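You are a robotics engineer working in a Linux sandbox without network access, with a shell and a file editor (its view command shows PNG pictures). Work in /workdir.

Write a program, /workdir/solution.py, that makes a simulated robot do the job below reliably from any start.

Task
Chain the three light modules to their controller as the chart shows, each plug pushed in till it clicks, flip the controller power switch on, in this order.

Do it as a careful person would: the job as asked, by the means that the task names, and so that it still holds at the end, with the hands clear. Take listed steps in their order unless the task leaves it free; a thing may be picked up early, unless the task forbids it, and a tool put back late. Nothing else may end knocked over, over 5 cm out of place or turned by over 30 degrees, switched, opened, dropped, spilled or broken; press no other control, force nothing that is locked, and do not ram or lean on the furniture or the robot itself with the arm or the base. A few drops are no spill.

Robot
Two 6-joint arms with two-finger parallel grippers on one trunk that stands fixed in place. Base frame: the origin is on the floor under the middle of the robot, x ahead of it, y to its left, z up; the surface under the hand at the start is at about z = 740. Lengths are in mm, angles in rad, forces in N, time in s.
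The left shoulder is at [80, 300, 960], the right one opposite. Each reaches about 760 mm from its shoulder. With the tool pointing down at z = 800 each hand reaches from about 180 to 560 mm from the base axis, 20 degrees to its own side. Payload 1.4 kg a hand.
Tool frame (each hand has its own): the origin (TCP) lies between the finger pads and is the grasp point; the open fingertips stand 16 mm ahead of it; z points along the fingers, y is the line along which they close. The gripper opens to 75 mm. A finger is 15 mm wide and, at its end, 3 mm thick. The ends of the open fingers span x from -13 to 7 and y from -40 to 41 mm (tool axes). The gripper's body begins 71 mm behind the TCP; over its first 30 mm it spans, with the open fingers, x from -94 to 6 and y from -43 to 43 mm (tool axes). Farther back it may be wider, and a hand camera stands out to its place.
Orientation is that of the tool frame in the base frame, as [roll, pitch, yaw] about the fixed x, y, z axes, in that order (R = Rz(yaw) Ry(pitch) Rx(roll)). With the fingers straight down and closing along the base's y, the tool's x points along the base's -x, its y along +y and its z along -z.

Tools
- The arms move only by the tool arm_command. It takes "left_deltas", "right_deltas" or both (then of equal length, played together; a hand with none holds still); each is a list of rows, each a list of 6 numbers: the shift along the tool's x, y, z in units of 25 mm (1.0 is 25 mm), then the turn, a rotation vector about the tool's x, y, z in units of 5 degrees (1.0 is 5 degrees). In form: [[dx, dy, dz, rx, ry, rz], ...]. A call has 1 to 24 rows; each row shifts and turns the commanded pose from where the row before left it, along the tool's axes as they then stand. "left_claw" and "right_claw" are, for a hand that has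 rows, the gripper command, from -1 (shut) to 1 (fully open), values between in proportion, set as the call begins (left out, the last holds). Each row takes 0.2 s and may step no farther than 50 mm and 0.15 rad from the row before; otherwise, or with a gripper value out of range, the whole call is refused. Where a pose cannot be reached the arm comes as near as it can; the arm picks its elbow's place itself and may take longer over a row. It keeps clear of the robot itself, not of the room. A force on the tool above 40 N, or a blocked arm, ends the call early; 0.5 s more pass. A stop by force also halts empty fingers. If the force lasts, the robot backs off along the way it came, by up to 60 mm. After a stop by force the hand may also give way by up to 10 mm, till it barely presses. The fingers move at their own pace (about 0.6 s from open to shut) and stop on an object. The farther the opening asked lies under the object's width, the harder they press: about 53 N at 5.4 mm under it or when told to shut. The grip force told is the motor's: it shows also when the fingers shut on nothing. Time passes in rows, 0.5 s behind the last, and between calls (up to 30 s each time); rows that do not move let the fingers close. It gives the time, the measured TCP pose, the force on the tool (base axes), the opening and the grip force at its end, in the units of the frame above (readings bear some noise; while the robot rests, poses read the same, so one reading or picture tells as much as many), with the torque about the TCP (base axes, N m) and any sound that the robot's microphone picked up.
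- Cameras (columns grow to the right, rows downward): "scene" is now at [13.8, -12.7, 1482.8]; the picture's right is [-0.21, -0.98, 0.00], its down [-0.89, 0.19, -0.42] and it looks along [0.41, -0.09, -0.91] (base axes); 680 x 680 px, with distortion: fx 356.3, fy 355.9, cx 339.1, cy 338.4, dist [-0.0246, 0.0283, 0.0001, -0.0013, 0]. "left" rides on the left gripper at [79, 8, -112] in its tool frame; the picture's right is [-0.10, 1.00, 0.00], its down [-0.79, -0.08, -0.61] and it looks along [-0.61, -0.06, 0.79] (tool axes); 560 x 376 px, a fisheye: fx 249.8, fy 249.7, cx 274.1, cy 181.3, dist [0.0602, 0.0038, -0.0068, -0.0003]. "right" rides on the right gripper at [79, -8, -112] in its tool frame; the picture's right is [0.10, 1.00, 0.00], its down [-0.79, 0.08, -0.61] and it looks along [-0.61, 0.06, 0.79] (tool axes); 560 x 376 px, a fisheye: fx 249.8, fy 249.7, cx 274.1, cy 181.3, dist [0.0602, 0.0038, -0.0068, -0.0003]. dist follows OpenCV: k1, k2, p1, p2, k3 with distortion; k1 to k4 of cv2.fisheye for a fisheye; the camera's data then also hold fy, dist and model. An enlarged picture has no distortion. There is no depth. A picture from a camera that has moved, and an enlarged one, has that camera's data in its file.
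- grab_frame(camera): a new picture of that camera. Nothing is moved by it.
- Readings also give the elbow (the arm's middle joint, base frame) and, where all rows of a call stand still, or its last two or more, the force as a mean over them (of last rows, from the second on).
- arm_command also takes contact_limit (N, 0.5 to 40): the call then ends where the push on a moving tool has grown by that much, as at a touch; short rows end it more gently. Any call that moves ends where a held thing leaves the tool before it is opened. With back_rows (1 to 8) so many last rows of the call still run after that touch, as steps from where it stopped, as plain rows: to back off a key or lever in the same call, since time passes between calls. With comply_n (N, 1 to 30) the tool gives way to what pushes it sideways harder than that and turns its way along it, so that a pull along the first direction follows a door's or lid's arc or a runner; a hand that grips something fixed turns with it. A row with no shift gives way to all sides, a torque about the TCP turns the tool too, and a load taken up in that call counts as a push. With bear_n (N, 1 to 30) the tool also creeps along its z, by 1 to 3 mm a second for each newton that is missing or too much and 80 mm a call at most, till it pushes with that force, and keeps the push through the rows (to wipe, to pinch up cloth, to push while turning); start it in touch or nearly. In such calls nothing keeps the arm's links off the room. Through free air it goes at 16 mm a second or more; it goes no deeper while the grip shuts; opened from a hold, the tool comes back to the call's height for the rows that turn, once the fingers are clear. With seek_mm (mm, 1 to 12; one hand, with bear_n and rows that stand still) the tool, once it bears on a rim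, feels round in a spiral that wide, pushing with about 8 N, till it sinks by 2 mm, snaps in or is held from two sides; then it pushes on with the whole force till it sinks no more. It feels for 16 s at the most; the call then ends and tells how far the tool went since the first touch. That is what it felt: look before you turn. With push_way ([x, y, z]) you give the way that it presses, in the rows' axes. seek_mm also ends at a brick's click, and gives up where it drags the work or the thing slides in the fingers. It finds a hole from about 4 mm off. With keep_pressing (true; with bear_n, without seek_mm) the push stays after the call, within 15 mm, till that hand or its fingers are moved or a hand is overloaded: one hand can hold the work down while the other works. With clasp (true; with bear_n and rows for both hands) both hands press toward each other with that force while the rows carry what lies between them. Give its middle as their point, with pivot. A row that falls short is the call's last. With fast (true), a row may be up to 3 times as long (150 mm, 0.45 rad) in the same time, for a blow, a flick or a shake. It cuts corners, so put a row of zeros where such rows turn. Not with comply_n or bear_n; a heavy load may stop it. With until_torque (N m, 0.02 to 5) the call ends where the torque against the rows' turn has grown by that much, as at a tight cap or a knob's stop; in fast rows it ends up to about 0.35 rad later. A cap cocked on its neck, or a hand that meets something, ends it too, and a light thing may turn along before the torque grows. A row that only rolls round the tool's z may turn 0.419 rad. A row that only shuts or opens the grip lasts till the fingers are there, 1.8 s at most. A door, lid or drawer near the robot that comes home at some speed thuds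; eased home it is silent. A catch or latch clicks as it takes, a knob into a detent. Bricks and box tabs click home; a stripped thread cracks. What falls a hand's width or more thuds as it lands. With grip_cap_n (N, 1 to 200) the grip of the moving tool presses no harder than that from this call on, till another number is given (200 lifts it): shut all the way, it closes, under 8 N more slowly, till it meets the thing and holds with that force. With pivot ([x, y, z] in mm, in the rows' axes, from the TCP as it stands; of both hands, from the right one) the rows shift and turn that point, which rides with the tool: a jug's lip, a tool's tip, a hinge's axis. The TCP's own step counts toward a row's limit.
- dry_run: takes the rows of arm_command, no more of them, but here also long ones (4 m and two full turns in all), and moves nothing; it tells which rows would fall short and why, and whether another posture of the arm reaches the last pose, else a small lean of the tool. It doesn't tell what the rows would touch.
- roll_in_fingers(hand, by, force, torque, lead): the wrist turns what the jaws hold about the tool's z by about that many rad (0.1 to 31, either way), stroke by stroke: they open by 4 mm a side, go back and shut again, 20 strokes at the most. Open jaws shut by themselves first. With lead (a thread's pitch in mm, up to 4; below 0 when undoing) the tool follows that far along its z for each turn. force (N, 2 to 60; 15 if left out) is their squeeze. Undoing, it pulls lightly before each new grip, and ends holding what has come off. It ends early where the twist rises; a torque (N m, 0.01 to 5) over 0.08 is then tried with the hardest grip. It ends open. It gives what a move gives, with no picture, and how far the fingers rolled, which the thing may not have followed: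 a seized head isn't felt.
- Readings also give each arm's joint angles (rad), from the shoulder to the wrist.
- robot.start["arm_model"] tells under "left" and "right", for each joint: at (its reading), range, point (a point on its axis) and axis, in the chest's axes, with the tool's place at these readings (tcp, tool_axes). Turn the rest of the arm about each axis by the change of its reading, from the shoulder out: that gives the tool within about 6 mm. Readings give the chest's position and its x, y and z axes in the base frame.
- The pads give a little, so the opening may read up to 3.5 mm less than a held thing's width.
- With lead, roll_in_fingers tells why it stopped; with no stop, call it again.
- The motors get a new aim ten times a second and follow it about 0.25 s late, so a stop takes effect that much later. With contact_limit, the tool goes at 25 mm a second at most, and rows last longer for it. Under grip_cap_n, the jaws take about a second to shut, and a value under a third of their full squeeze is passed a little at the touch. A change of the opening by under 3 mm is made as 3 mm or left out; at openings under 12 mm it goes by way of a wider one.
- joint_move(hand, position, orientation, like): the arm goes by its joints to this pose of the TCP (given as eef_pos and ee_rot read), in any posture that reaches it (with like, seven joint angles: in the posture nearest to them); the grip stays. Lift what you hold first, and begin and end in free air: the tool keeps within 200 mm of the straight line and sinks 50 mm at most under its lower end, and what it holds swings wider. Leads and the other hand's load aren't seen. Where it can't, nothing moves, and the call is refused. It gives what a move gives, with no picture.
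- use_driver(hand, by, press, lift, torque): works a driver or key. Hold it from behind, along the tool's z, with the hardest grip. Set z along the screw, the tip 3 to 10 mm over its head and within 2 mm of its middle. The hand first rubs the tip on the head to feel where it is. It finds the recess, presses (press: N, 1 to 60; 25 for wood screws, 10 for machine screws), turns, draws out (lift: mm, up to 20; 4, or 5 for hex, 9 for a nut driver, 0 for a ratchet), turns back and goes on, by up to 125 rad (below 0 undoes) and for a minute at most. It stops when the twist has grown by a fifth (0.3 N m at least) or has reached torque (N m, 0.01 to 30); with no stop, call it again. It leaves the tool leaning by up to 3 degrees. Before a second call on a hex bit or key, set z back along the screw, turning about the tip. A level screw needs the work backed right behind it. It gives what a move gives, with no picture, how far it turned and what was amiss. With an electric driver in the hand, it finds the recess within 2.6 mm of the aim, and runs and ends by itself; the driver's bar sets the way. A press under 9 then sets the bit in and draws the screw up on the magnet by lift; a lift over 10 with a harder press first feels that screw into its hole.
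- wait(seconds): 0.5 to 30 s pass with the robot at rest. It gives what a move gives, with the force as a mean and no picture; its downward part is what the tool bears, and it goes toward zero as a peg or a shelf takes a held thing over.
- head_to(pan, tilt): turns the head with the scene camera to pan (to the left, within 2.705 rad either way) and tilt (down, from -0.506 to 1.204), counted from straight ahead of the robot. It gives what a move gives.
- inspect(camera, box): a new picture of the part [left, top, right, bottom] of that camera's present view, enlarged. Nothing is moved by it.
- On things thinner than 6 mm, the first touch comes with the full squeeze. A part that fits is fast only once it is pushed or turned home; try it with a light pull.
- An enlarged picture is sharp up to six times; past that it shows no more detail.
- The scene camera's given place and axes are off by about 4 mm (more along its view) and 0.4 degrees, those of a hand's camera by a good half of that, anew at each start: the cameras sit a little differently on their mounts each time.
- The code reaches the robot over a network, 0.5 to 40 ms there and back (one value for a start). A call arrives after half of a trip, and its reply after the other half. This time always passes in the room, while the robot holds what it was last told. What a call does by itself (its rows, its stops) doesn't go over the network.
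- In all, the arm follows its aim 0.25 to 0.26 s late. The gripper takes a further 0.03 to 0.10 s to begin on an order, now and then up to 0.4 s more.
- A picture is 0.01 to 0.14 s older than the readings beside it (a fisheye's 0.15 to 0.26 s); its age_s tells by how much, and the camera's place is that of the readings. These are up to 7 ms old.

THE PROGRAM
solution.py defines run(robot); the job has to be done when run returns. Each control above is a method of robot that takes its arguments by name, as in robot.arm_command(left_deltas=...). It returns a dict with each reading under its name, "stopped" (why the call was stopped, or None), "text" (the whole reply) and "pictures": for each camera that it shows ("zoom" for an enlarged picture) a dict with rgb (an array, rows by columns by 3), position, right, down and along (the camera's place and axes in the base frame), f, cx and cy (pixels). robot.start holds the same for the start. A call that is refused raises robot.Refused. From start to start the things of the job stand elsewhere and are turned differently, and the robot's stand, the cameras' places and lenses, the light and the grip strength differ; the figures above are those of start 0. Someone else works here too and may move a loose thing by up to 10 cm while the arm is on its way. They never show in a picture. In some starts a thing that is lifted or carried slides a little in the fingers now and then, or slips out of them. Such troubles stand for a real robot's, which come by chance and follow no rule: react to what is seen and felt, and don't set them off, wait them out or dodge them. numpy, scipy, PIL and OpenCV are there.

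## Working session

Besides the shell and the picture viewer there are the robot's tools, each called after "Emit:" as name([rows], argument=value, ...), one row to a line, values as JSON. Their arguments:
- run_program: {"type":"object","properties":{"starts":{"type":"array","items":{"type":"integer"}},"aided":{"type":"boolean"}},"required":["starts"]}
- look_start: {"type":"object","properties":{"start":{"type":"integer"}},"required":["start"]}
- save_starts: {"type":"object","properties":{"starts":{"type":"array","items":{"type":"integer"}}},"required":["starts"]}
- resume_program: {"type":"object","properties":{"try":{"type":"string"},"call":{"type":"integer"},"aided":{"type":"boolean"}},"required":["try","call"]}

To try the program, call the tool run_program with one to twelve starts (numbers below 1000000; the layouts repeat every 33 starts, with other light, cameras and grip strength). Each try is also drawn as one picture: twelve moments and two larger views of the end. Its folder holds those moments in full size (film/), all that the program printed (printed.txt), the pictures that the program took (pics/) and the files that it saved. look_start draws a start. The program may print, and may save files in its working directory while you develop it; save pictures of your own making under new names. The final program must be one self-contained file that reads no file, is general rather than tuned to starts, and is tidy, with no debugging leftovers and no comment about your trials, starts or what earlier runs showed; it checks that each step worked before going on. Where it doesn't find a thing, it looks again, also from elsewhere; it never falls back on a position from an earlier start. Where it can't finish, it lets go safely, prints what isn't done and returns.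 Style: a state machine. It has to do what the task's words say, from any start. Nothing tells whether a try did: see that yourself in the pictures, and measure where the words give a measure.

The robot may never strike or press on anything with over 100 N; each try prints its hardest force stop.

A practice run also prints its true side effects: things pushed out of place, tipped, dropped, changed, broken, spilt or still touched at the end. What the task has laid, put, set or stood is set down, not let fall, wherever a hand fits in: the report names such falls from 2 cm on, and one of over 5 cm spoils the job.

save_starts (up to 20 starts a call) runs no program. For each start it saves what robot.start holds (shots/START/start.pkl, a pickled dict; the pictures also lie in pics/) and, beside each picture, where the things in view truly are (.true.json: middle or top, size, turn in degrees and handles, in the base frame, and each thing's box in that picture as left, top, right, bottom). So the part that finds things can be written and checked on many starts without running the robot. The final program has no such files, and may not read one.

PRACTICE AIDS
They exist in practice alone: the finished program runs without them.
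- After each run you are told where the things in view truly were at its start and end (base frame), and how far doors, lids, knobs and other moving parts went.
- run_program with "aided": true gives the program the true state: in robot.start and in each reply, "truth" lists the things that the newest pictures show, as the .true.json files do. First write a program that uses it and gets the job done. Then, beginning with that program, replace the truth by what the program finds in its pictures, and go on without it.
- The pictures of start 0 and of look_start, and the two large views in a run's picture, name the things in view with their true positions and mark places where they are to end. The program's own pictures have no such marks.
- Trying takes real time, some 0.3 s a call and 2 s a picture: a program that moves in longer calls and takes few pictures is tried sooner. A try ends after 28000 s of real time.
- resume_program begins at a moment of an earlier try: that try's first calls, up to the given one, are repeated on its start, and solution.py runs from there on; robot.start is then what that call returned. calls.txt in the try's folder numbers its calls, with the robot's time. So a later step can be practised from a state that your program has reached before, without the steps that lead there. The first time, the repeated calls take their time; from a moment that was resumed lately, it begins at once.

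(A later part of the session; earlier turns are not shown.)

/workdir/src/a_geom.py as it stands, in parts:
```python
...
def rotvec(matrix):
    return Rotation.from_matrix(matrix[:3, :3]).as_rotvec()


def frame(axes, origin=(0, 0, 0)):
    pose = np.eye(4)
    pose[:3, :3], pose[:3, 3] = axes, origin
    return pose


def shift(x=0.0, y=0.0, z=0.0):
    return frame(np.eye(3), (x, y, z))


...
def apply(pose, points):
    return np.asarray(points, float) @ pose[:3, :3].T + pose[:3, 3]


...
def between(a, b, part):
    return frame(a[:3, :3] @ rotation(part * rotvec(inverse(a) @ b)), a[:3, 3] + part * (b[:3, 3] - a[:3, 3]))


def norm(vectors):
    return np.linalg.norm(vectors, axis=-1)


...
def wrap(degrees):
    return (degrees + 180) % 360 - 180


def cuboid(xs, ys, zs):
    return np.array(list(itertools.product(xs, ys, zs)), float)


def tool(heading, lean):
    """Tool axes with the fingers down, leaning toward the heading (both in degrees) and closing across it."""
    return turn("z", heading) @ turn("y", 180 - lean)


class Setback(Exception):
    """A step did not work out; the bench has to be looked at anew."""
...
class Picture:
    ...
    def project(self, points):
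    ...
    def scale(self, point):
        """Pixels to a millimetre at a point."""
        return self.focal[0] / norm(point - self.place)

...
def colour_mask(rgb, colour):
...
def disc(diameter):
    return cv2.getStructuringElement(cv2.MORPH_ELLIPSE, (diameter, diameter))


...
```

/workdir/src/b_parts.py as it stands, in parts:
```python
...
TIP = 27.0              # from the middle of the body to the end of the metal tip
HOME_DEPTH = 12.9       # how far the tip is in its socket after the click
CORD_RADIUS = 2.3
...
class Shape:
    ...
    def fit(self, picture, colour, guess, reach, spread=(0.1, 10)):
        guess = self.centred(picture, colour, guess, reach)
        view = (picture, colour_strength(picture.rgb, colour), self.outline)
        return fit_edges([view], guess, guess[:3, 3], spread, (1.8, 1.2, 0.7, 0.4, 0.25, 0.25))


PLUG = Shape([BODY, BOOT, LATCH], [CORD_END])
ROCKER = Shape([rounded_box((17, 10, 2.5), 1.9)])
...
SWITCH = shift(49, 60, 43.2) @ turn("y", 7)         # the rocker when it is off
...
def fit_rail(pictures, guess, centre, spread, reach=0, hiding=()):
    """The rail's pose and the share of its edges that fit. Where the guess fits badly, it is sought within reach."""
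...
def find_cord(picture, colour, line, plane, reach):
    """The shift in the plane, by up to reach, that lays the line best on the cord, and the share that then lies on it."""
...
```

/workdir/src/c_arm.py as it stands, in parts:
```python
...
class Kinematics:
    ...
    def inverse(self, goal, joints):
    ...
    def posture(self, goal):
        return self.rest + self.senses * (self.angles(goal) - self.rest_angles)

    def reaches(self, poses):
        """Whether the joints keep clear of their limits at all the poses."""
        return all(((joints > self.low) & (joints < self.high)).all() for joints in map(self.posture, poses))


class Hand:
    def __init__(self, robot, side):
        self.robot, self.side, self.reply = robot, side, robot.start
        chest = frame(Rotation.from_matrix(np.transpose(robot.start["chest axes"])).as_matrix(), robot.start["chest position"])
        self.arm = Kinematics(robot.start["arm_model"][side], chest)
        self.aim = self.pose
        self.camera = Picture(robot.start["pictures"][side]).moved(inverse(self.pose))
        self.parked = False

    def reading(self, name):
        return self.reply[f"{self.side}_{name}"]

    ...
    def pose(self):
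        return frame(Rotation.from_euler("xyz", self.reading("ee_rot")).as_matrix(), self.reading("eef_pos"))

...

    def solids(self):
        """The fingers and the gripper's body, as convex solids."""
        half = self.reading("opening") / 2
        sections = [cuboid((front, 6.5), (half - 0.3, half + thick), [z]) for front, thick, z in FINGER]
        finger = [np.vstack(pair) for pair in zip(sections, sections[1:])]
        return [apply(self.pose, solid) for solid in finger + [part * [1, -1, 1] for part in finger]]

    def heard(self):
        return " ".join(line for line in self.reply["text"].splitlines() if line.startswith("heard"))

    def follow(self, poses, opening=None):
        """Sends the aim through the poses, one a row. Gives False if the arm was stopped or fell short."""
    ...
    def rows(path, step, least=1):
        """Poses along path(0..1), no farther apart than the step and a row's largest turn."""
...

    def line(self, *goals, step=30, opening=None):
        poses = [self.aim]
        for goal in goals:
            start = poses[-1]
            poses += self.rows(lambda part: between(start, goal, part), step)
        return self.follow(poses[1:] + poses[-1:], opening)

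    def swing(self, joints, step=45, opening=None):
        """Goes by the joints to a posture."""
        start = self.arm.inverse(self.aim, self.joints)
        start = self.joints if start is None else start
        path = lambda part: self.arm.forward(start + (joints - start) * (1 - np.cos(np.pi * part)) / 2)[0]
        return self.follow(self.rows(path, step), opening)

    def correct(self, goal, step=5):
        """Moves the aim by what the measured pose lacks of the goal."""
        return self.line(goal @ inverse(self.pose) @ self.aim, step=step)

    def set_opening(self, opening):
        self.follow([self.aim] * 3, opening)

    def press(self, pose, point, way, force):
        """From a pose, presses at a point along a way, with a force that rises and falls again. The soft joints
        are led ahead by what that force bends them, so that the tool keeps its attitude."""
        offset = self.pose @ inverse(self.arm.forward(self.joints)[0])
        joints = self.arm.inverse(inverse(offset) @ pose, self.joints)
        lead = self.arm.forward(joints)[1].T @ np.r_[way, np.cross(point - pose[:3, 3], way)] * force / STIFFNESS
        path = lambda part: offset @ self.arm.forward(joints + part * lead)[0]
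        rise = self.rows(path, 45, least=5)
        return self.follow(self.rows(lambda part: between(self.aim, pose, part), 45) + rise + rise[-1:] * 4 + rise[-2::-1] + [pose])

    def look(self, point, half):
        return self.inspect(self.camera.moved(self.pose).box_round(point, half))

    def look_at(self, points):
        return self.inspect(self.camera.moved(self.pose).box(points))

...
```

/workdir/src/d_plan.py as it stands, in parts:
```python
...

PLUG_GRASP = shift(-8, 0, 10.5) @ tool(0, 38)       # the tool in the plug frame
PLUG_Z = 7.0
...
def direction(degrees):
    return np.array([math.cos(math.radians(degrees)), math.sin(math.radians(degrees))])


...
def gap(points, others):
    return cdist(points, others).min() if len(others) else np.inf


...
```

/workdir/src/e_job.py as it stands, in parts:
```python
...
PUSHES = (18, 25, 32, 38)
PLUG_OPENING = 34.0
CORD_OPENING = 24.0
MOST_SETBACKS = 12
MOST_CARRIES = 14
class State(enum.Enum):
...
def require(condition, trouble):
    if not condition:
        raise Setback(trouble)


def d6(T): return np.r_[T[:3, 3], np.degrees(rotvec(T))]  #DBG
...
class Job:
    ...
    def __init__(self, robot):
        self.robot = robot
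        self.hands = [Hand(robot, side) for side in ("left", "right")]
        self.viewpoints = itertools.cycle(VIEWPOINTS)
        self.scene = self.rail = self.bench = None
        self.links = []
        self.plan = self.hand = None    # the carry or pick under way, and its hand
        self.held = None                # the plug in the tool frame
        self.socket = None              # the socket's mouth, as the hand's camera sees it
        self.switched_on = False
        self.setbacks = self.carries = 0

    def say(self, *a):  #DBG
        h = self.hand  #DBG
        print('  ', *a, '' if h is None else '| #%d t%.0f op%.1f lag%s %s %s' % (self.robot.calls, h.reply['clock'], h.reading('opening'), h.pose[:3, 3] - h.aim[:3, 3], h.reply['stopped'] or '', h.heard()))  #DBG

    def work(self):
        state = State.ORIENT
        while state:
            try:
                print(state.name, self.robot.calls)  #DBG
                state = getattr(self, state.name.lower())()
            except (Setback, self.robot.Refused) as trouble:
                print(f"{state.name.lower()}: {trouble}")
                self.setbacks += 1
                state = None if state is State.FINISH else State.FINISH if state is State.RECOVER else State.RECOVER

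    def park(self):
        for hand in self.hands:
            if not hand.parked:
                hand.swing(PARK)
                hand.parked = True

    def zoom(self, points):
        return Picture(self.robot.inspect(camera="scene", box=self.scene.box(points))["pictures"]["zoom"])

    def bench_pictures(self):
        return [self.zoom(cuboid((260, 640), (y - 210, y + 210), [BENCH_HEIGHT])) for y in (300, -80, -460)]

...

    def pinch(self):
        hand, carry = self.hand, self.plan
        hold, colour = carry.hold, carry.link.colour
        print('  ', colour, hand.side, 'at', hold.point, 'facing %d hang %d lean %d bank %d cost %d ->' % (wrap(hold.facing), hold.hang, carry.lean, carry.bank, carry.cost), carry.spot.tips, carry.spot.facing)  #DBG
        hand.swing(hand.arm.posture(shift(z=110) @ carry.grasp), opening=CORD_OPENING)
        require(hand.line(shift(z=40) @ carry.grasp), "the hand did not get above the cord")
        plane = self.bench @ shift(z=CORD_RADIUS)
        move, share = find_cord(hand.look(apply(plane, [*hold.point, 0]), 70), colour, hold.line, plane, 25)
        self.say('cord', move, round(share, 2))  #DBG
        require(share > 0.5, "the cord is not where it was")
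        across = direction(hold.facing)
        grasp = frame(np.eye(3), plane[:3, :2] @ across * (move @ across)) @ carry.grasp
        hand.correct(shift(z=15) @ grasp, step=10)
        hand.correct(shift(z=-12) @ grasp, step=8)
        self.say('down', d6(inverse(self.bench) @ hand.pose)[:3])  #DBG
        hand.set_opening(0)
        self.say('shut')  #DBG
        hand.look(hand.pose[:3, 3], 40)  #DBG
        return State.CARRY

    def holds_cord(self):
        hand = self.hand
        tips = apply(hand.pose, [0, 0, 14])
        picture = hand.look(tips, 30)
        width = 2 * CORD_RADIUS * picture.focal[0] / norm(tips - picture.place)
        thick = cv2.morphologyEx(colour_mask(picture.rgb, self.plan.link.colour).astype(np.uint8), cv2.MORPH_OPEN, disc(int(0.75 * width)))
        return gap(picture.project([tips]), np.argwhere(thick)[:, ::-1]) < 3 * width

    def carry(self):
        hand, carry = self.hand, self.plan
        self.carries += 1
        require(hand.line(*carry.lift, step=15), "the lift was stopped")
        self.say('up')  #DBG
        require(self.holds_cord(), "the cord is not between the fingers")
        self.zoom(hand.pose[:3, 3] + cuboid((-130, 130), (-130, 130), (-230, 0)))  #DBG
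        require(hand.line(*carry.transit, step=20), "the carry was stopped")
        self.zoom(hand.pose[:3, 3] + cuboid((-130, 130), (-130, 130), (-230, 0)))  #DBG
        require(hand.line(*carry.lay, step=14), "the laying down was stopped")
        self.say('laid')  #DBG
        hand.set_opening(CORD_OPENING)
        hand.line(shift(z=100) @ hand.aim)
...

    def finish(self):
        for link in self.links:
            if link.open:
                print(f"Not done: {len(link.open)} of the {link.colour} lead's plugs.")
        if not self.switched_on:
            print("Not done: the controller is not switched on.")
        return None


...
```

View /workdir/v/m.png

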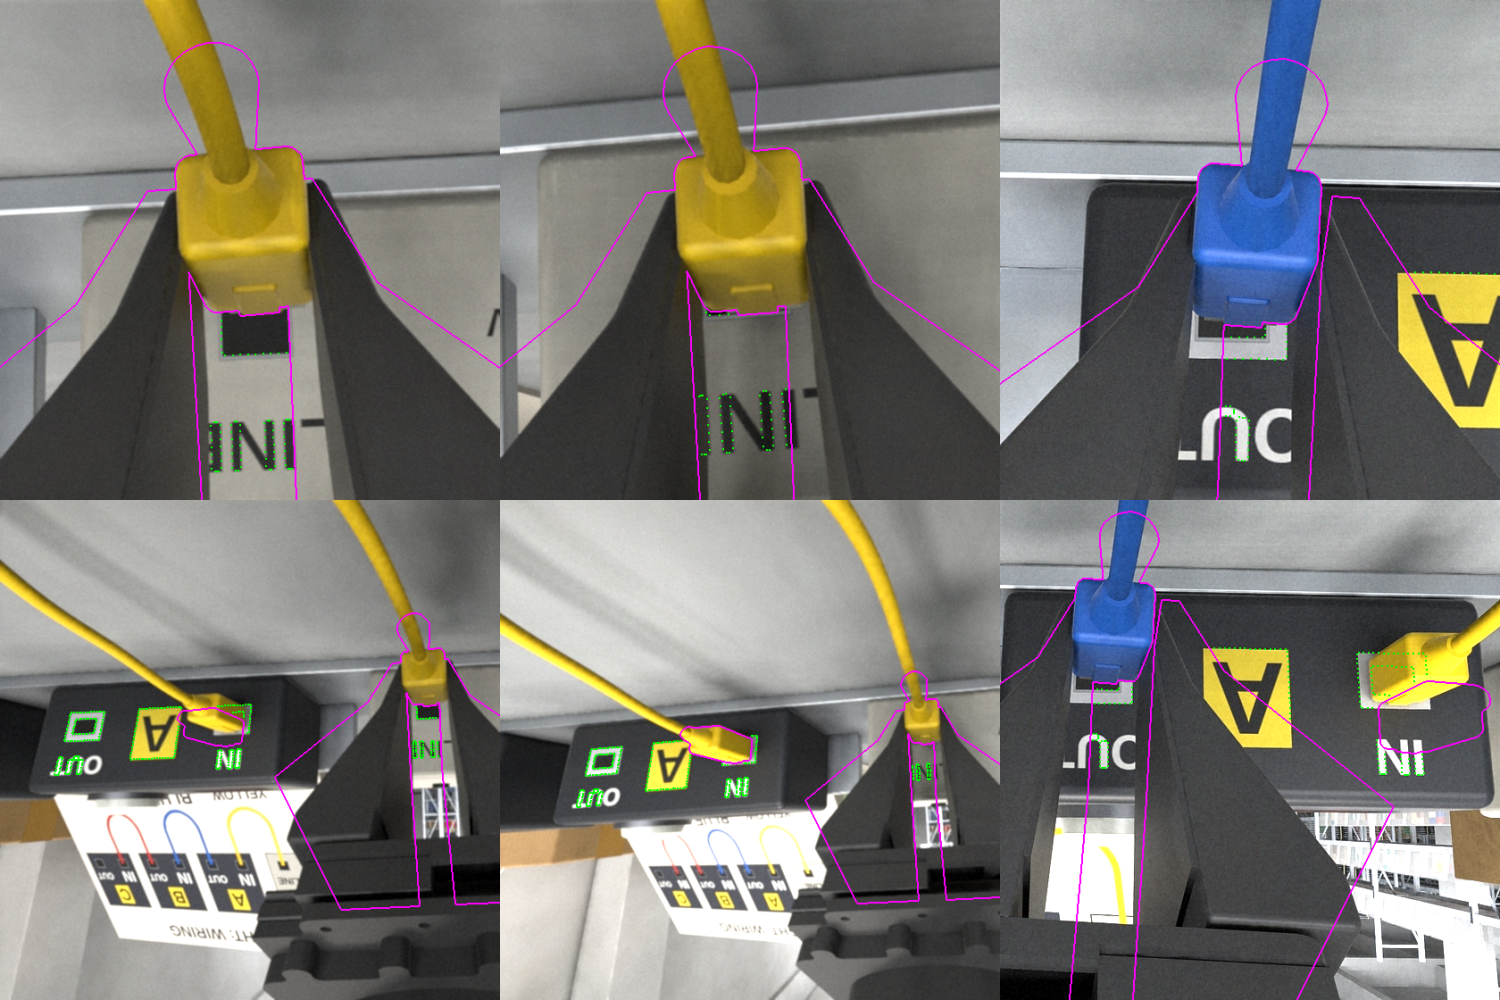

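```bash
cd /workdir && python3 - <<'E'
s=open('src/c_arm.py').read()
s=s.replace('''    def solids(self):
        """The fingers and the gripper's body, as convex solids."""
''','''    def fingers(self):
        """The fingers as convex solids in the tool frame."""
''').replace('''        return [apply(self.pose, solid) for solid in finger + [part * [1, -1, 1] for part in finger]]
''','''        return finger + [solid * [1, -1, 1] for solid in finger]
''')
s=s.replace('''    def set_opening(self''','''    def approach(self, goal, way, run=20):
        """Comes to a pose along a way. Friction leaves the joints behind by about as much at each such
        approach, so the aim is set off by what the last one lacked."""
        aim = goal @ self.lag
        arrived = self.line(shift(*-run * way) @ aim, step=12, more=self.rows(lambda part: shift(*(part - 1) * run * way) @ aim, 5))
        self.lag = inverse(self.pose) @ self.aim
        return arrived

    def set_opening(self''')
s=s.replace('''    def line(self, *goals, step=30, opening=None):
        poses = [self.aim]
        for goal in goals:
            start = poses[-1]
            poses += self.rows(lambda part: between(start, goal, part), step)
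        return self.follow(poses[1:] + poses[-1:], opening)
''','''    def line(self, *goals, step=30):
        poses = [self.aim]
        for goal in goals:
            start = poses[-1]
            poses += self.rows(lambda part: between(start, goal, part), step)
        return self.follow(poses[1:] + poses[-1:])
''')
s=s.replace('''        arrived = self.line(shift(*-run * way) @ aim, step=12, more=self.rows(lambda part: shift(*(part - 1) * run * way) @ aim, 5))
''','''        arrived = self.line(*[shift(*-back * way) @ aim for back in np.linspace(run, 0, 5)], step=12)
''')
i=s.index('    def correct('); j=s.index('    def approach')
s=s[:i]+s[j:]
s=s.replace('''        self.aim = self.pose
        self.camera''','''        self.aim, self.lag = self.pose, np.eye(4)
        self.camera''')
s=s.replace('''        start = self.arm.inverse(self.aim, self.joints)
        start = self.joints''','''        self.lag = np.eye(4)
        start = self.arm.inverse(self.aim, self.joints)
        start = self.joints''')
s=s.replace("rise[-1:] * 4","rise[-1:] * 3")
open('src/c_arm.py','w').write(s)

s=open('src/d_plan.py').read()
s=s.replace("PLUG_GRASP = shift(-8, 0, 10.5)","PLUG_GRASP = shift(-9.5, 0, 10.5)")
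open('src/d_plan.py','w').write(s)

s=open('src/e_job.py').read()
i=s.index('    def pinch(self)'); j=s.index('    def finish(self)')
s=s[:i]+'''    def pinch(self):
        hand, carry = self.hand, self.plan
        hold, colour = carry.hold, carry.link.colour
        print('  ', colour, hand.side, 'at', hold.point, 'facing %d hang %d lean %d bank %d cost %d ->' % (wrap(hold.facing), hold.hang, carry.lean, carry.bank, carry.cost), carry.spot.tips, carry.spot.facing)  #DBG
        hand.swing(hand.arm.posture(shift(z=110) @ carry.grasp), opening=CORD_OPENING)
        require(hand.approach(shift(z=40) @ carry.grasp, DOWN), "the hand did not get above the cord")
        plane = self.bench @ shift(z=CORD_RADIUS)
        move, share = find_cord(hand.look(apply(plane, [*hold.point, 0]), 70), colour, hold.line, plane, 25)
        require(share > 0.5, "the cord is not where it was")
        across = direction(hold.facing)
        grasp = shift(*plane[:3, :2] @ across * (move @ across)) @ carry.grasp
        hand.line(shift(z=20) @ grasp @ hand.lag, shift(z=-12) @ grasp @ hand.lag, step=8)
        z0 = d6(inverse(grasp) @ hand.pose)[:3]  #DBG
        hand.set_opening(0)
        self.say('cord', move, round(share, 2), 'down', z0)  #DBG
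        self.way_down = [shift(z=10) @ grasp]
        require(hand.line(shift(z=45) @ grasp, step=10) and self.holds_cord(), "the fingers missed the cord")
        return State.CARRY

    def holds_cord(self):
        """Whether the cord shows at the fingertips, as wide as it is from that near."""
        hand = self.hand
        tips = apply(hand.pose, [0, 0, 14])
        picture = hand.look(tips, 30)
        width = 2 * CORD_RADIUS * picture.scale(tips)
        mask = colour_mask(picture.rgb, self.plan.link.colour).astype(np.uint8)
        wide = cv2.morphologyEx(mask, cv2.MORPH_OPEN, disc(int(0.8 * width)))
        self.say('cord gap %.1f' % (gap(picture.project([tips]), np.argwhere(wide)[:, ::-1]) / width))  #DBG
        return gap(picture.project([tips]), np.argwhere(wide)[:, ::-1]) < 3 * width

    def carry(self):
        hand, carry = self.hand, self.plan
        self.carries += 1
        self.way_down = carry.lift[::-1] + self.way_down
        require(hand.line(*carry.lift, step=15), "the lift was stopped")
        self.zoom(hand.pose[:3, 3] + cuboid((-130, 130), (-130, 130), (-230, 0)))  #DBG
        self.way_down = carry.lay
        require(hand.line(*carry.transit, step=20), "the carry was stopped")
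        require(self.holds_cord(), "the cord slipped out of the fingers")
        self.way_down = carry.lay[-1:]
        require(hand.line(*carry.lay, step=14), "the laying down was stopped")
        self.let_go(CORD_OPENING)
        return State.SURVEY

    def let_go(self, opening):
        hand = self.hand
        hand.set_opening(opening)
        self.way_down = []
        back = hand.aim @ shift(z=-35)
        hand.line(back, shift(z=70) @ back, step=15)

    def pick(self):
        hand, colour, plug = self.hand, self.plan.link.colour, self.plan.plug
        print('  ', colour, hand.side, 'to', self.plan.socket)  #DBG
        hand.swing(hand.arm.posture(shift(z=100) @ plug @ PLUG_GRASP), opening=PLUG_OPENING)
        for height, reach in ((50, 25), (15, 12)):
            require(hand.approach(shift(z=height) @ plug @ PLUG_GRASP, DOWN), "the hand did not get above the plug")
            plug, share = PLUG.fit(hand.look(plug[:3, 3], 20 + reach), colour, plug, reach)
            self.say('plug', d6(inverse(self.plan.plug) @ plug), round(share, 2)) if height < 20 or share < .8 else 0  #DBG
            require(share > 0.45, "the plug is not where it was")
        for _ in range(3):
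            hand.approach(plug @ PLUG_GRASP, DOWN, 15)
            plug, share = PLUG.fit(hand.look(plug[:3, 3], 35), colour, plug, 10)
            miss = apply(inverse(plug), hand.pose[:3, 3]) - PLUG_GRASP[:3, 3]
            self.say('miss', miss, round(share, 2))  #DBG
            if (abs(miss) < (3, 4, 3)).all():
                break
        hand.set_opening(0)
        require(12 < hand.reading("opening") < 18, "the fingers did not close on the plug's sides")
        self.held = inverse(hand.pose) @ plug
        self.held[1, 3] = 0
        self.socket = self.rail @ shift(y=self.plan.socket)
        lifted = shift(*self.rail[:3, :3] @ [min(0, -30 - self.tip()[0, 3]), 0, 22]) @ hand.aim
        self.way_down = [self.tool_at(-40), lifted, shift(z=-18) @ lifted]
        require(hand.line(lifted, step=10), "the lift was stopped")
        hand.lag = np.eye(4)
        require(hand.approach(self.tool_at(-30), self.socket[:3, 0]), "the plug did not get before its socket")
        self.measure(25)
        return State.ALIGN

    def tip(self):
        """The plug's tip in the socket's frame."""
        return inverse(self.socket) @ self.hand.pose @ self.held @ shift(TIP)

    def tool_at(self, depth):
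        """The tool's pose with the plug in line with the socket and its tip that deep in it."""
        return self.socket @ shift(depth - TIP) @ inverse(self.held)

    def measure(self, reach=8):
        """Finds the plug in the fingers and its socket in the same pictures."""
        hand, y = self.hand, self.plan.socket
        require(hand.reading("opening") > 10, "the plug slipped out of the fingers")
        close = hand.look(apply(hand.pose @ self.held, [8, 0, 0]), 35)
        plug, share = PLUG.fit(close, self.plan.link.colour, hand.pose @ self.held, 8, (0.1, 5))
        s1 = share  #DBG
        require(share > 0.35, "the plug is not seen in the fingers")
        self.held = inverse(hand.pose) @ plug
        rail = self.socket @ shift(y=-y)
        seated = [rail @ shift(HOME_DEPTH - TIP, other) for link in self.links for other in link.sockets if other not in link.open]
        hiding = [apply(pose, solid) for pose in seated + [plug] for solid in PLUG.solids]
        hiding += [apply(hand.pose @ shift(y=self.held[1, 3]), solid) for solid in hand.fingers()]
        wide = hand.look_at(apply(rail, cuboid([0], (y - 135, y + 135) if y else (-220, 30), (-20, 30))))
        rail, share = fit_rail([wide, close], rail, self.socket[:3, 3], (0.06, 10), reach, hiding)
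        require(share > 0.45, "the socket is not in view")
        self.socket = rail @ shift(y=y)
        self.say('tip', d6(self.tip()), '%.2f %.2f' % (s1, share), 'H', d6(inverse(self.held) @ frame(PLUG_GRASP[:3, :3].T))[:5] if reach > 8 or self.tip()[0, 3] > 5 else '')  #DBG

    def align(self):
        hand = self.hand
        for _ in range(12):
            tip = self.tip()
            depth, off, askew = tip[0, 3], abs(tip[1:3, 3]).max(), np.degrees(norm(rotvec(tip)))
            if depth > -0.8 and off < 1.7:
                return State.PUSH
            if depth > -8 and off < 1.3 and askew < 3:
                hand.line(self.tool_at(5) @ hand.lag, step=3)
            else:
                hand.approach(self.tool_at(-4 if depth > -15 and off < 6 else -10), self.socket[:3, 0])
            self.measure()
        raise Setback("the plug did not find its socket")

    def push(self):
        hand = self.hand
        for force in PUSHES:
            hand.press(self.tool_at(9), self.socket[:3, 3], self.socket[:3, 0], force)
            clicked = hand.heard_click()
            self.measure()
            depth = self.tip()[0, 3]
            if clicked and depth > HOME_DEPTH - 3:
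                self.plan.link.open.remove(self.plan.socket)
                return State.RELEASE
            if depth < 1.5:
                hand.approach(self.tool_at(-10), self.socket[:3, 0])
                self.measure()
                return State.ALIGN
        raise Setback("the plug does not click")

    def release(self):
        self.hand.line(self.hand.pose, step=5)
        self.let_go(PLUG_OPENING)
        return State.SURVEY

    def switch(self):
        self.park()
        rocker = self.rail @ SWITCH
        self.hand = hand = min(self.hands, key=lambda hand: norm(hand.arm.points[0] - rocker[:3, 3]))

        def fingertip(height, ahead, lean):
            point = apply(rocker, [ahead - 11, 0, 2.5 + height])
            return frame(self.rail[:3, :3], point) @ tool(0, lean) @ shift(-6, 0, -16)

        lean = next((lean for lean in (20, 28, 36) if hand.arm.reaches([fingertip(height, 0, lean) for height in (0, 100)])), 44)
        hand.swing(hand.arm.posture(fingertip(100, 0, lean)), opening=0)
        for ahead, force in ((0, 10), (0, 18), (-3, 28), (3, 28), (0, 38)):
            for height, reach in ((35, 25), (12, 10)):
                require(hand.approach(fingertip(height, ahead, lean), DOWN), "the hand did not get above the switch")
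                rocker, share = ROCKER.fit(hand.look(rocker[:3, 3], 25 + reach), "red", rocker, reach, (0.05, 10))
                self.say('rocker', lean, d6(inverse(self.rail @ SWITCH) @ rocker), round(share, 2))  #DBG
                require(share > 0.4, "the switch is not in view")
            hand.line(fingertip(-4, ahead, lean) @ hand.lag, step=4)
            clicked = hand.heard_click()
            self.say('touch'); hand.look(rocker[:3, 3], 35)  #DBG
            if not clicked:
                hand.press(hand.pose, apply(hand.pose, [6, 0, 16]), DOWN, force)
                clicked = hand.heard_click()
                self.say('press', force); hand.look(rocker[:3, 3], 35)  #DBG
            hand.line(shift(z=40) @ hand.aim, step=10)
            hand.look(rocker[:3, 3], 70)  #DBG
            if clicked:
                self.switched_on = True
                hand.line(shift(z=60) @ hand.aim)
                self.park()  #DBG
                self.bench_pictures()  #DBG
                return State.FINISH
        raise Setback("the switch does not flip")

    def recover(self):
        """Sets down what the hand may hold, and takes the hand away."""
        if self.hand and not self.hand.parked:
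            if self.way_down:
                self.hand.line(*self.way_down, step=12)
            self.let_go(PLUG_OPENING)
        return State.SURVEY if self.setbacks < MOST_SETBACKS else State.FINISH

'''+s[j:]
s=s.replace('''        self.switched_on = False
''','''        self.way_down = []              # poses that set down what the hand holds
        self.switched_on = False
''').replace("MOST_SETBACKS = 12","MOST_SETBACKS = 3").replace("PLUG_OPENING = 34.0","DOWN = np.array([0.0, 0.0, -1.0])\nPLUG_OPENING = 34.0")
s=s.replace("""'| #%d t%.0f op%.1f lag%s %s %s' % (self.robot.calls, h.reply['clock'], h.reading('opening'), h.pose[:3, 3] - h.aim[:3, 3], h.reply['stopped'] or '', h.heard()))""",
"""'| #%d op%.1f %s %s' % (self.robot.calls, h.reading('opening'), (h.reply['stopped'] or '')[:55], ' '.join(l for l in h.reply['text'].splitlines() if l.startswith('heard'))))""")
s=s.replace("                print(state.name, self.robot.calls)  #DBG\n","                print(state.name, self.robot.calls) if state.name in 'SURVEY SWITCH RECOVER' else 0  #DBG\n")
open('src/e_job.py','w').write(s)
s=open('src/c_arm.py').read()
s=s.replace('''    def heard(self):
        return " ".join(line for line in self.reply["text"].splitlines() if line.startswith("heard"))
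''','''    def heard_click(self):
        sounds = [line for line in self.reply["text"].splitlines() if line.startswith("heard")]
        return any("snap" in sound or "click" in sound for sound in sounds)
''')
open('src/c_arm.py','w').write(s)
E
./mk
```

```text
1204 solution.py
```

Emit:
run_program(starts=[0,19,30], aided=true)

```text
start 0: the program ran to its end; ended at 420 s after 332 calls; force stops 1, the hardest at 40 N; side effects: none; picture: runs/020_start0/film.png
truly, at the start (base frame, mm): yellow patch lead middle [371.0, -136.0, 743.0]; yellow plug middle [326.0, -40.0, 747.0], turned -3.0 degrees; yellow plug middle [426.0, -45.0, 747.0], turned -3.0 degrees; blue patch lead middle [409.0, -346.0, 743.0]; blue plug middle [426.0, -451.0, 747.0], turned 161.0 degrees; blue plug middle [331.0, -418.0, 747.0], turned 161.0 degrees; red patch lead middle [336.0, 43.0, 743.0]; red plug middle [335.0, 149.0, 747.0], turned -27.0 degrees; red plug middle [423.0, 103.0, 747.0], turned -27.0 degrees; controller power switch middle [555.0, 220.0, 819.0], turned to -7.0 degrees (shut -7.0, open 7.0); wiring chart middle [758.0, -177.0, 873.0], turned -87.0 degrees
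truly, at the end (base frame, mm): yellow patch lead middle [401.0, 102.0, 760.0]; yellow plug middle [492.0, 160.0, 776.0], turned -90.0 degrees; yellow plug middle [492.0, 45.0, 776.0], turned -90.0 degrees; blue patch lead middle [400.0, -101.0, 765.0]; blue plug middle [492.0, -46.0, 776.0], turned -89.0 degrees; blue plug middle [492.0, -155.0, 777.0], turned -90.0 degrees; red patch lead middle [397.0, -298.0, 764.0]; red plug middle [492.0, -245.0, 776.0], turned -90.0 degrees; red plug middle [487.0, -354.0, 777.0], turned -91.0 degrees; controller power switch middle [555.0, 220.0, 819.0], turned to -7.0 degrees (shut -7.0, open 7.0)
truly, parts that move: controller power switch turns from -7 (shut) to 7 (open) degrees: -7 at the start, -7 to -7 on the way, -7 at the end

start 19: the program ran to its end; ended at 426 s after 334 calls; force stops 0; side effects: none; picture: runs/020_start19/film.png
truly, at the start (base frame, mm): yellow patch lead middle [400.0, -184.0, 743.0]; yellow plug middle [372.0, -81.0, 747.0], turned -13.0 degrees; yellow plug middle [470.0, -104.0, 747.0], turned -13.0 degrees; blue patch lead middle [444.0, -332.0, 743.0]; blue plug middle [465.0, -436.0, 747.0], turned 163.0 degrees; blue plug middle [369.0, -407.0, 747.0], turned 163.0 degrees; red patch lead middle [352.0, 158.0, 743.0]; red plug middle [342.0, 263.0, 747.0], turned -22.0 degrees; red plug middle [434.0, 225.0, 747.0], turned -22.0 degrees; controller power switch middle [555.0, 220.0, 819.0], turned to -7.0 degrees (shut -7.0, open 7.0); wiring chart middle [804.0, -148.0, 873.0], turned -75.0 degrees
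truly, at the end (base frame, mm): yellow patch lead middle [400.0, 102.0, 762.0]; yellow plug middle [491.0, 160.0, 776.0], turned -90.0 degrees; yellow plug middle [492.0, 45.0, 776.0], turned -90.0 degrees; blue patch lead middle [401.0, -100.0, 765.0]; blue plug middle [492.0, -45.0, 776.0], turned -90.0 degrees; blue plug middle [492.0, -155.0, 776.0], turned -90.0 degrees; red patch lead middle [400.0, -300.0, 767.0]; red plug middle [492.0, -245.0, 776.0], turned -90.0 degrees; red plug middle [492.0, -355.0, 776.0], turned -90.0 degrees; controller power switch middle [555.0, 220.0, 819.0], turned to 7.0 degrees (shut -7.0, open 7.0)
truly, parts that move: controller power switch turns from -7 (shut) to 7 (open) degrees: -7 at the start, -7 to 7 on the way, 7 at the end

start 30: the program ran to its end; ended at 385 s after 318 calls; force stops 0; side effects: none; picture: runs/020_start30/film.png
truly, at the start (base frame, mm): yellow patch lead middle [408.0, -200.0, 743.0]; yellow plug middle [334.0, -123.0, 747.0], turned 16.0 degrees; yellow plug middle [430.0, -96.0, 747.0], turned 16.0 degrees; blue patch lead middle [424.0, -447.0, 743.0]; blue plug middle [425.0, -553.0, 747.0], turned 152.0 degrees; blue plug middle [336.0, -506.0, 747.0], turned 152.0 degrees; red patch lead middle [405.0, 133.0, 743.0]; red plug middle [375.0, 234.0, 747.0], turned -11.0 degrees; red plug middle [473.0, 215.0, 747.0], turned -11.0 degrees; controller power switch middle [555.0, 120.0, 819.0], turned to -7.0 degrees (shut -7.0, open 7.0)
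truly, at the end (base frame, mm): yellow patch lead middle [401.0, 2.0, 762.0]; yellow plug middle [492.0, 60.0, 776.0], turned -90.0 degrees; yellow plug middle [492.0, -55.0, 776.0], turned -90.0 degrees; blue patch lead middle [400.0, -200.0, 762.0]; blue plug middle [492.0, -145.0, 776.0], turned -90.0 degrees; blue plug middle [491.0, -255.0, 776.0], turned -90.0 degrees; red patch lead middle [400.0, -400.0, 762.0]; red plug middle [491.0, -345.0, 776.0], turned -90.0 degrees; red plug middle [492.0, -455.0, 776.0], turned -90.0 degrees; controller power switch middle [555.0, 120.0, 819.0], turned to 7.0 degrees (shut -7.0, open 7.0)
truly, parts that move: controller power switch turns from -7 (shut) to 7 (open) degrees: -7 at the start, -7 to 7 on the way, 7 at the end
```

```bash
cd /workdir; for s in 0; do echo == $s; cut -c1-170 runs/020_start$s/printed.txt | grep -v '^ *$'; done
```

```text
== 0
SURVEY 8
   [('y', [[-178, -203, 84], [-78, -209, 86]]), ('b', [[-172, -575, -108], [-78, -608, -108]]), ('r', [[-171, -14, 62], [-82, -60, 62]])]
   yellow right at [-139.1 -349. ] facing 85 hang 190 lean 12 bank 25 cost 7 -> [ -25. -720.] 0
   cord [0. 4.] 1.0 down [-0.8 -0.3  1.6] | #16 op2.9  
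   cord gap 0.5 | #18 op2.9  
   cord gap 0.7 | #23 op2.9  
SURVEY 27
   [('y', [[-65, -682, -10], [-70, -746, 14]]), ('b', [[-172, -575, -108], [-78, -608, -108]]), ('r', [[-171, -13, 62], [-82, -59, 62]])]
   blue right at [ -79.3 -455.2] facing -98 hang 190 lean 24 bank 0 cost 20 -> [ -25. -260.] 0
   cord [0. 2.] 1.0 down [1.1 0.1 3.7] | #36 op2.4  
   cord gap 0.5 | #38 op2.4  
   cord gap 0.6 | #42 op2.2  
SURVEY 46
   [('y', [[-65, -682, -10], [-70, -746, 14]]), ('b', [[-52, -232, -10], [-67, -309, 6]]), ('r', [[-171, -13, 62], [-82, -59, 62]])]
   blue right to -205
   plug [-8.8  3.7 -0.5  1.4  2.8  0.9] 0.98 | #56 op34.3  
   miss [-3.6  2.5 -2.2] 0.99 | #58 op34.3  
   miss [-2.1  0.4  0.1] 0.99 | #60 op34.3  
   tip [-16.3   1.1   4.6  -1.3  -6.7  -0.9] 0.62 0.91 H [-18.9  -2.7  14.8   0.1   4.2] | #65 op15.0  
   tip [-9.8  1.3 -2.7 -0.4 -0.1 -0.1] 0.59 0.92 H  | #68 op15.0  
   tip [-4.  -0.5  0.3  0.  -0.2  0.1] 0.60 0.88 H  | #71 op15.0  
   tip [ 5.3  0.7 -1.5  0.1 -0.1  0.1] 0.55 0.89 H [-19.4  -2.7  15.1   0.1   4.4] | #74 op15.0  
   tip [ 8.8  2.   1.4  0.5 -0.2  0.5] 0.62 0.87 H [-19.1  -2.9  15.    0.    4.5] | #77 op15.0  
   tip [14.3  2.  -2.4  0.7  4.9  0.3] 0.58 0.88 H [-19.4  -2.4  14.1  -0.   -1.8] | #80 op15.1  
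   tip [11.3  0.1 -0.7  0.1  3.2  0.3] 0.61 0.91 H [-14.5  -1.7  11.6   0.4  -5.1] | #83 op15.0 stopped in row 10 (right hand): the arm was blocked; th 
   tip [13.9  0.1 -0.2  1.7  1.8  1.2] 0.68 0.91 H [-12.   -1.4  10.5   0.6  -9. ] | #86 op15.1 stopped in row 10 (right hand): the arm was blocked; th heard: snap
SURVEY 89
   [('y', [[-65, -682, -10], [-70, -746, 14]]), ('b', [[-62, -310, -12]]), ('r', [[-171, -13, 62], [-82, -59, 62]])]
   blue right to -315
   plug [-7.3  1.9 -1.7  1.3  2.7  0.7] 0.98 | #98 op34.2  
   miss [-0.   0.7  0.6] 0.99 | #100 op34.2  
   tip [-22.   -2.2   9.8  -1.1  -5.   -2.9] 0.67 0.88 H [-9.9 -1.3 11.1 -0.5  0. ] | #105 op15.1  
   tip [-10.6  -0.8   0.   -0.1   0.1  -0. ] 0.66 0.88 H  | #108 op15.0  
   tip [-3.5 -0.1  0.8 -0.2  0.1 -0.1] 0.67 0.89 H  | #111 op15.0  
   tip [ 2.9  0.4 -0.  -0.4  0.2  0. ] 0.65 0.89 H  | #114 op15.0  
   tip [ 8.9 -0.1 -0.2  0.2  2.6 -1.2] 0.68 0.89 H [-10.1  -1.3  11.   -0.2  -3.9] | #117 op15.0  
   tip [12.3 -0.  -0.5  0.   3.5 -0.6] 0.72 0.88 H [-10.7  -1.1  11.2  -0.1  -8.7] | #120 op15.0 stopped in row 11 (right hand): the arm was blocked; th 
   tip [13.6  0.3 -0.7 -0.2  3.8  0.7] 0.70 0.85 H [-10.6  -1.7  11.6   0.9 -12. ] | #123 op14.8 stopped in row 10 (right hand): the arm was blocked; th heard: snap
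SURVEY 126
   [('y', [[-65, -682, -10], [-70, -746, 14]]), ('r', [[-171, -14, 60], [-82, -59, 62]])]
   red right at [-196.9 -161.5] facing 60 hang 190 lean 12 bank 0 cost 0 -> [ -25. -460.] 0
   cord [0. 2.] 1.0 down [-3.3  1.5 -0.7] | #135 op2.7  
   cord gap 0.6 | #137 op2.7  
   cord gap 0.8 | #141 op2.7  
SURVEY 145
   [('y', [[-65, -682, -10], [-70, -746, 14]]), ('r', [[-57, -416, -6], [-62, -509, 2]])]
   red right to -405
   plug [-7.3  4.  -1.1  1.8  1.8  1.5] 0.99 | #154 op33.6  
   miss [-1.1  2.7 -0.7] 0.97 | #156 op33.6  
   tip [-20.9  -0.8   8.3  -1.1  -4.1  -1.5] 0.65 0.85 H [-9.7 -1.4 10.1 -0.3 -0. ] | #161 op15.0  
   tip [-9.4  0.6 -0.6 -0.4 -0.1  0. ] 0.63 0.89 H  | #164 op15.0  
   tip [-4.7  0.   1.  -0.1 -0.2 -0. ] 0.62 0.87 H  | #167 op15.0  
   tip [ 3.1 -0.1 -0.  -0.2  0.2  0.2] 0.64 0.87 H  | #170 op15.0  
   tip [ 8.7  0.1 -0.   0.4 -0.8 -0.3] 0.65 0.86 H [-9.8 -1.2 10.1 -0.3  0.1] | #173 op15.0  
   tip [11.2  0.4  0.1  0.4 -1.1 -0.3] 0.64 0.84 H [-9.8 -1.2 10.3 -0.3 -0. ] | #176 op15.0 stopped in row 10 (right hand): the arm was blocked; th 
   tip [13.8 -0.2 -0.4  0.3  2.7 -0.1] 0.65 0.89 H [-10.2  -1.2  10.7  -0.2  -4.7] | #179 op15.0 stopped in row 10 (right hand): the arm was blocked; th heard: snap
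SURVEY 182
   [('y', [[-65, -682, -10], [-70, -746, 14]]), ('r', [[-58, -510, -10]])]
   red right to -515
   plug [-6.9  3.6 -2.2  1.7  1.5  1.3] 0.99 | #191 op34.0  
   miss [-0.5  2.8 -1. ] 0.99 | #193 op34.0  
   tip [-20.3   0.1   7.   -0.8  -4.2   1.9] 0.51 0.87 H [-12.8  -1.2  10.1  -0.9   1.3] | #198 op15.0  
   tip [-9.6 -0.7  0.6 -0.8 -0.3 -1.1] 0.58 0.88 H  | #201 op15.0  
   tip [-6.   0.7  0.7 -0.2  0.8 -1. ] 0.55 0.89 H  | #204 op15.0  
   tip [ 3.5  2.2 -2.8  0.6  0.2  1.8] 0.50 0.89 H  | #207 op15.0  
   tip [-1.8 -1.7 -0.3 -0.3 -0.3 -1.3] 0.56 0.87 H  | #210 op15.0  
   tip [-5.9 -1.  -0.8 -0.7  0.7 -0.8] 0.58 0.87 H  | #213 op15.0  
   tip [ 4.3  1.4 -0.3  0.7  0.1  2. ] 0.51 0.89 H  | #216 op15.0  
   tip [10.   1.  -0.4  0.2 -0.9 -1.8] 0.57 0.81 H [-13.3  -1.1  10.2  -0.4   1.2] | #219 op15.0  
   tip [ 9.9  0.5 -0.3  0.4 -0.5 -0.7] 0.56 0.90 H [-13.4  -1.4  10.1  -0.4   1. ] | #222 op15.0 stopped in row 10 (right hand): the arm was blocked; th 
   tip [11.6  1.5 -0.8  0.6  3.7  1. ] 0.54 0.89 H [-14.2  -1.   10.4  -1.   -4.4] | #225 op15.0 stopped in row 9 (right hand): the arm was blocked; the 
   tip [ 8.7  1.5 -0.8  1.4  5.6 -0.2] 0.46 0.88 H [-12.   -0.9   9.7  -1.4  -8.6] | #228 op15.0 stopped in row 9 (right hand): the arm was blocked; the 
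push: the plug does not click
RECOVER 228
SURVEY 231
   [('y', [[-65, -682, -10], [-70, -746, 14]]), ('r', [])]
   yellow right at [-209.2 -699.2] facing -29 hang 205 lean 12 bank 60 cost 40 -> [-25.  -57.5] 0
   cord [ 3. -1.] 0.91 down [ 0.4 -1.1  0.5] | #241 op2.9  
   cord gap 0.3 | #243 op3.1  
   cord gap 0.5 | #248 op2.9  
SURVEY 252
   [('y', [[-121, 42, 28], [-67, -75, 18]]), ('r', [])]
   yellow left to -115
   plug [ -1.1 -10.7   5.1  -4.   -0.9   2.9] 0.99 | #262 op34.2  
   miss [ 0.2 -1.9  0.9] 0.98 | #264 op34.2  
   tip [-36.5   6.7  -5.8   2.9   2.2  -1.8] 0.84 0.85 H [-9.  -0.4 11.   0.3 -0.5] | #269 op15.3  
   tip [-11.5   1.8  -0.3   0.1  -0.1   0.1] 0.83 0.87 H  | #272 op15.1  
   tip [-4.7  0.1 -0.2  0.  -0.4  0.2] 0.84 0.87 H  | #275 op15.1  
   tip [ 2.   0.   0.   0.4  1.2 -0.4] 0.84 0.83 H  | #278 op15.1  
   tip [ 7.9  0.8 -0.1  0.  -0.3 -0. ] 0.83 0.80 H [-8.5 -0.3 10.9  0.2 -0.8] | #281 op15.1  
   tip [12.9  0.2  0.3 -0.2 -1.3  0.5] 0.81 0.82 H [-8.4 -0.3 11.   0.1 -0.8] | #284 op15.1  heard: snap
SURVEY 287
   [('y', [[-117, 41, 44]]), ('r', [])]
   yellow left to 0
   plug [-1.9 -6.5  3.4 -4.  -0.1  3.8] 0.94 | #297 op34.2  
   miss [ 0.3 -2.3  1.1] 0.94 | #299 op34.2  
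   tip [-37.4   2.2  -7.2   2.9   2.4  -1.9] 0.80 0.78 H [-10.   -0.   11.   -0.4   0. ] | #304 op15.0  
   tip [-10.9   1.8  -1.2   0.1  -0.5   0.1] 0.74 0.92 H  | #307 op15.0  
   tip [-4.4 -0.9  1.8 -0.2 -0.1 -0.1] 0.82 0.91 H  | #310 op15.0  
   tip [-2.2  0.5  1.  -0.  -0.   0. ] 0.73 0.90 H  | #313 op15.0  
   tip [ 3.1  0.1 -0.2 -0.   0.2  0.1] 0.81 0.89 H  | #316 op15.0  
   tip [10.2  0.3 -0.2 -0.3 -0.8  0.3] 0.81 0.90 H [-9.8  0.2 11.5 -0.3  0. ] | #319 op15.0  
   tip [13.7  0.3 -0.1 -0.3 -0.9  0.4] 0.82 0.89 H [-9.8 -0.3 11.2 -0.3 -0.1] | #322 op15.0  heard: snap
SURVEY 325
   [('r', [])]
survey: no lead can be taken as they lie
RECOVER 329
SURVEY 329
   [('r', [])]
survey: no lead can be taken as they lie
RECOVER 332
Not done: 1 of the red lead's plugs.
Not done: the controller is not switched on.
```

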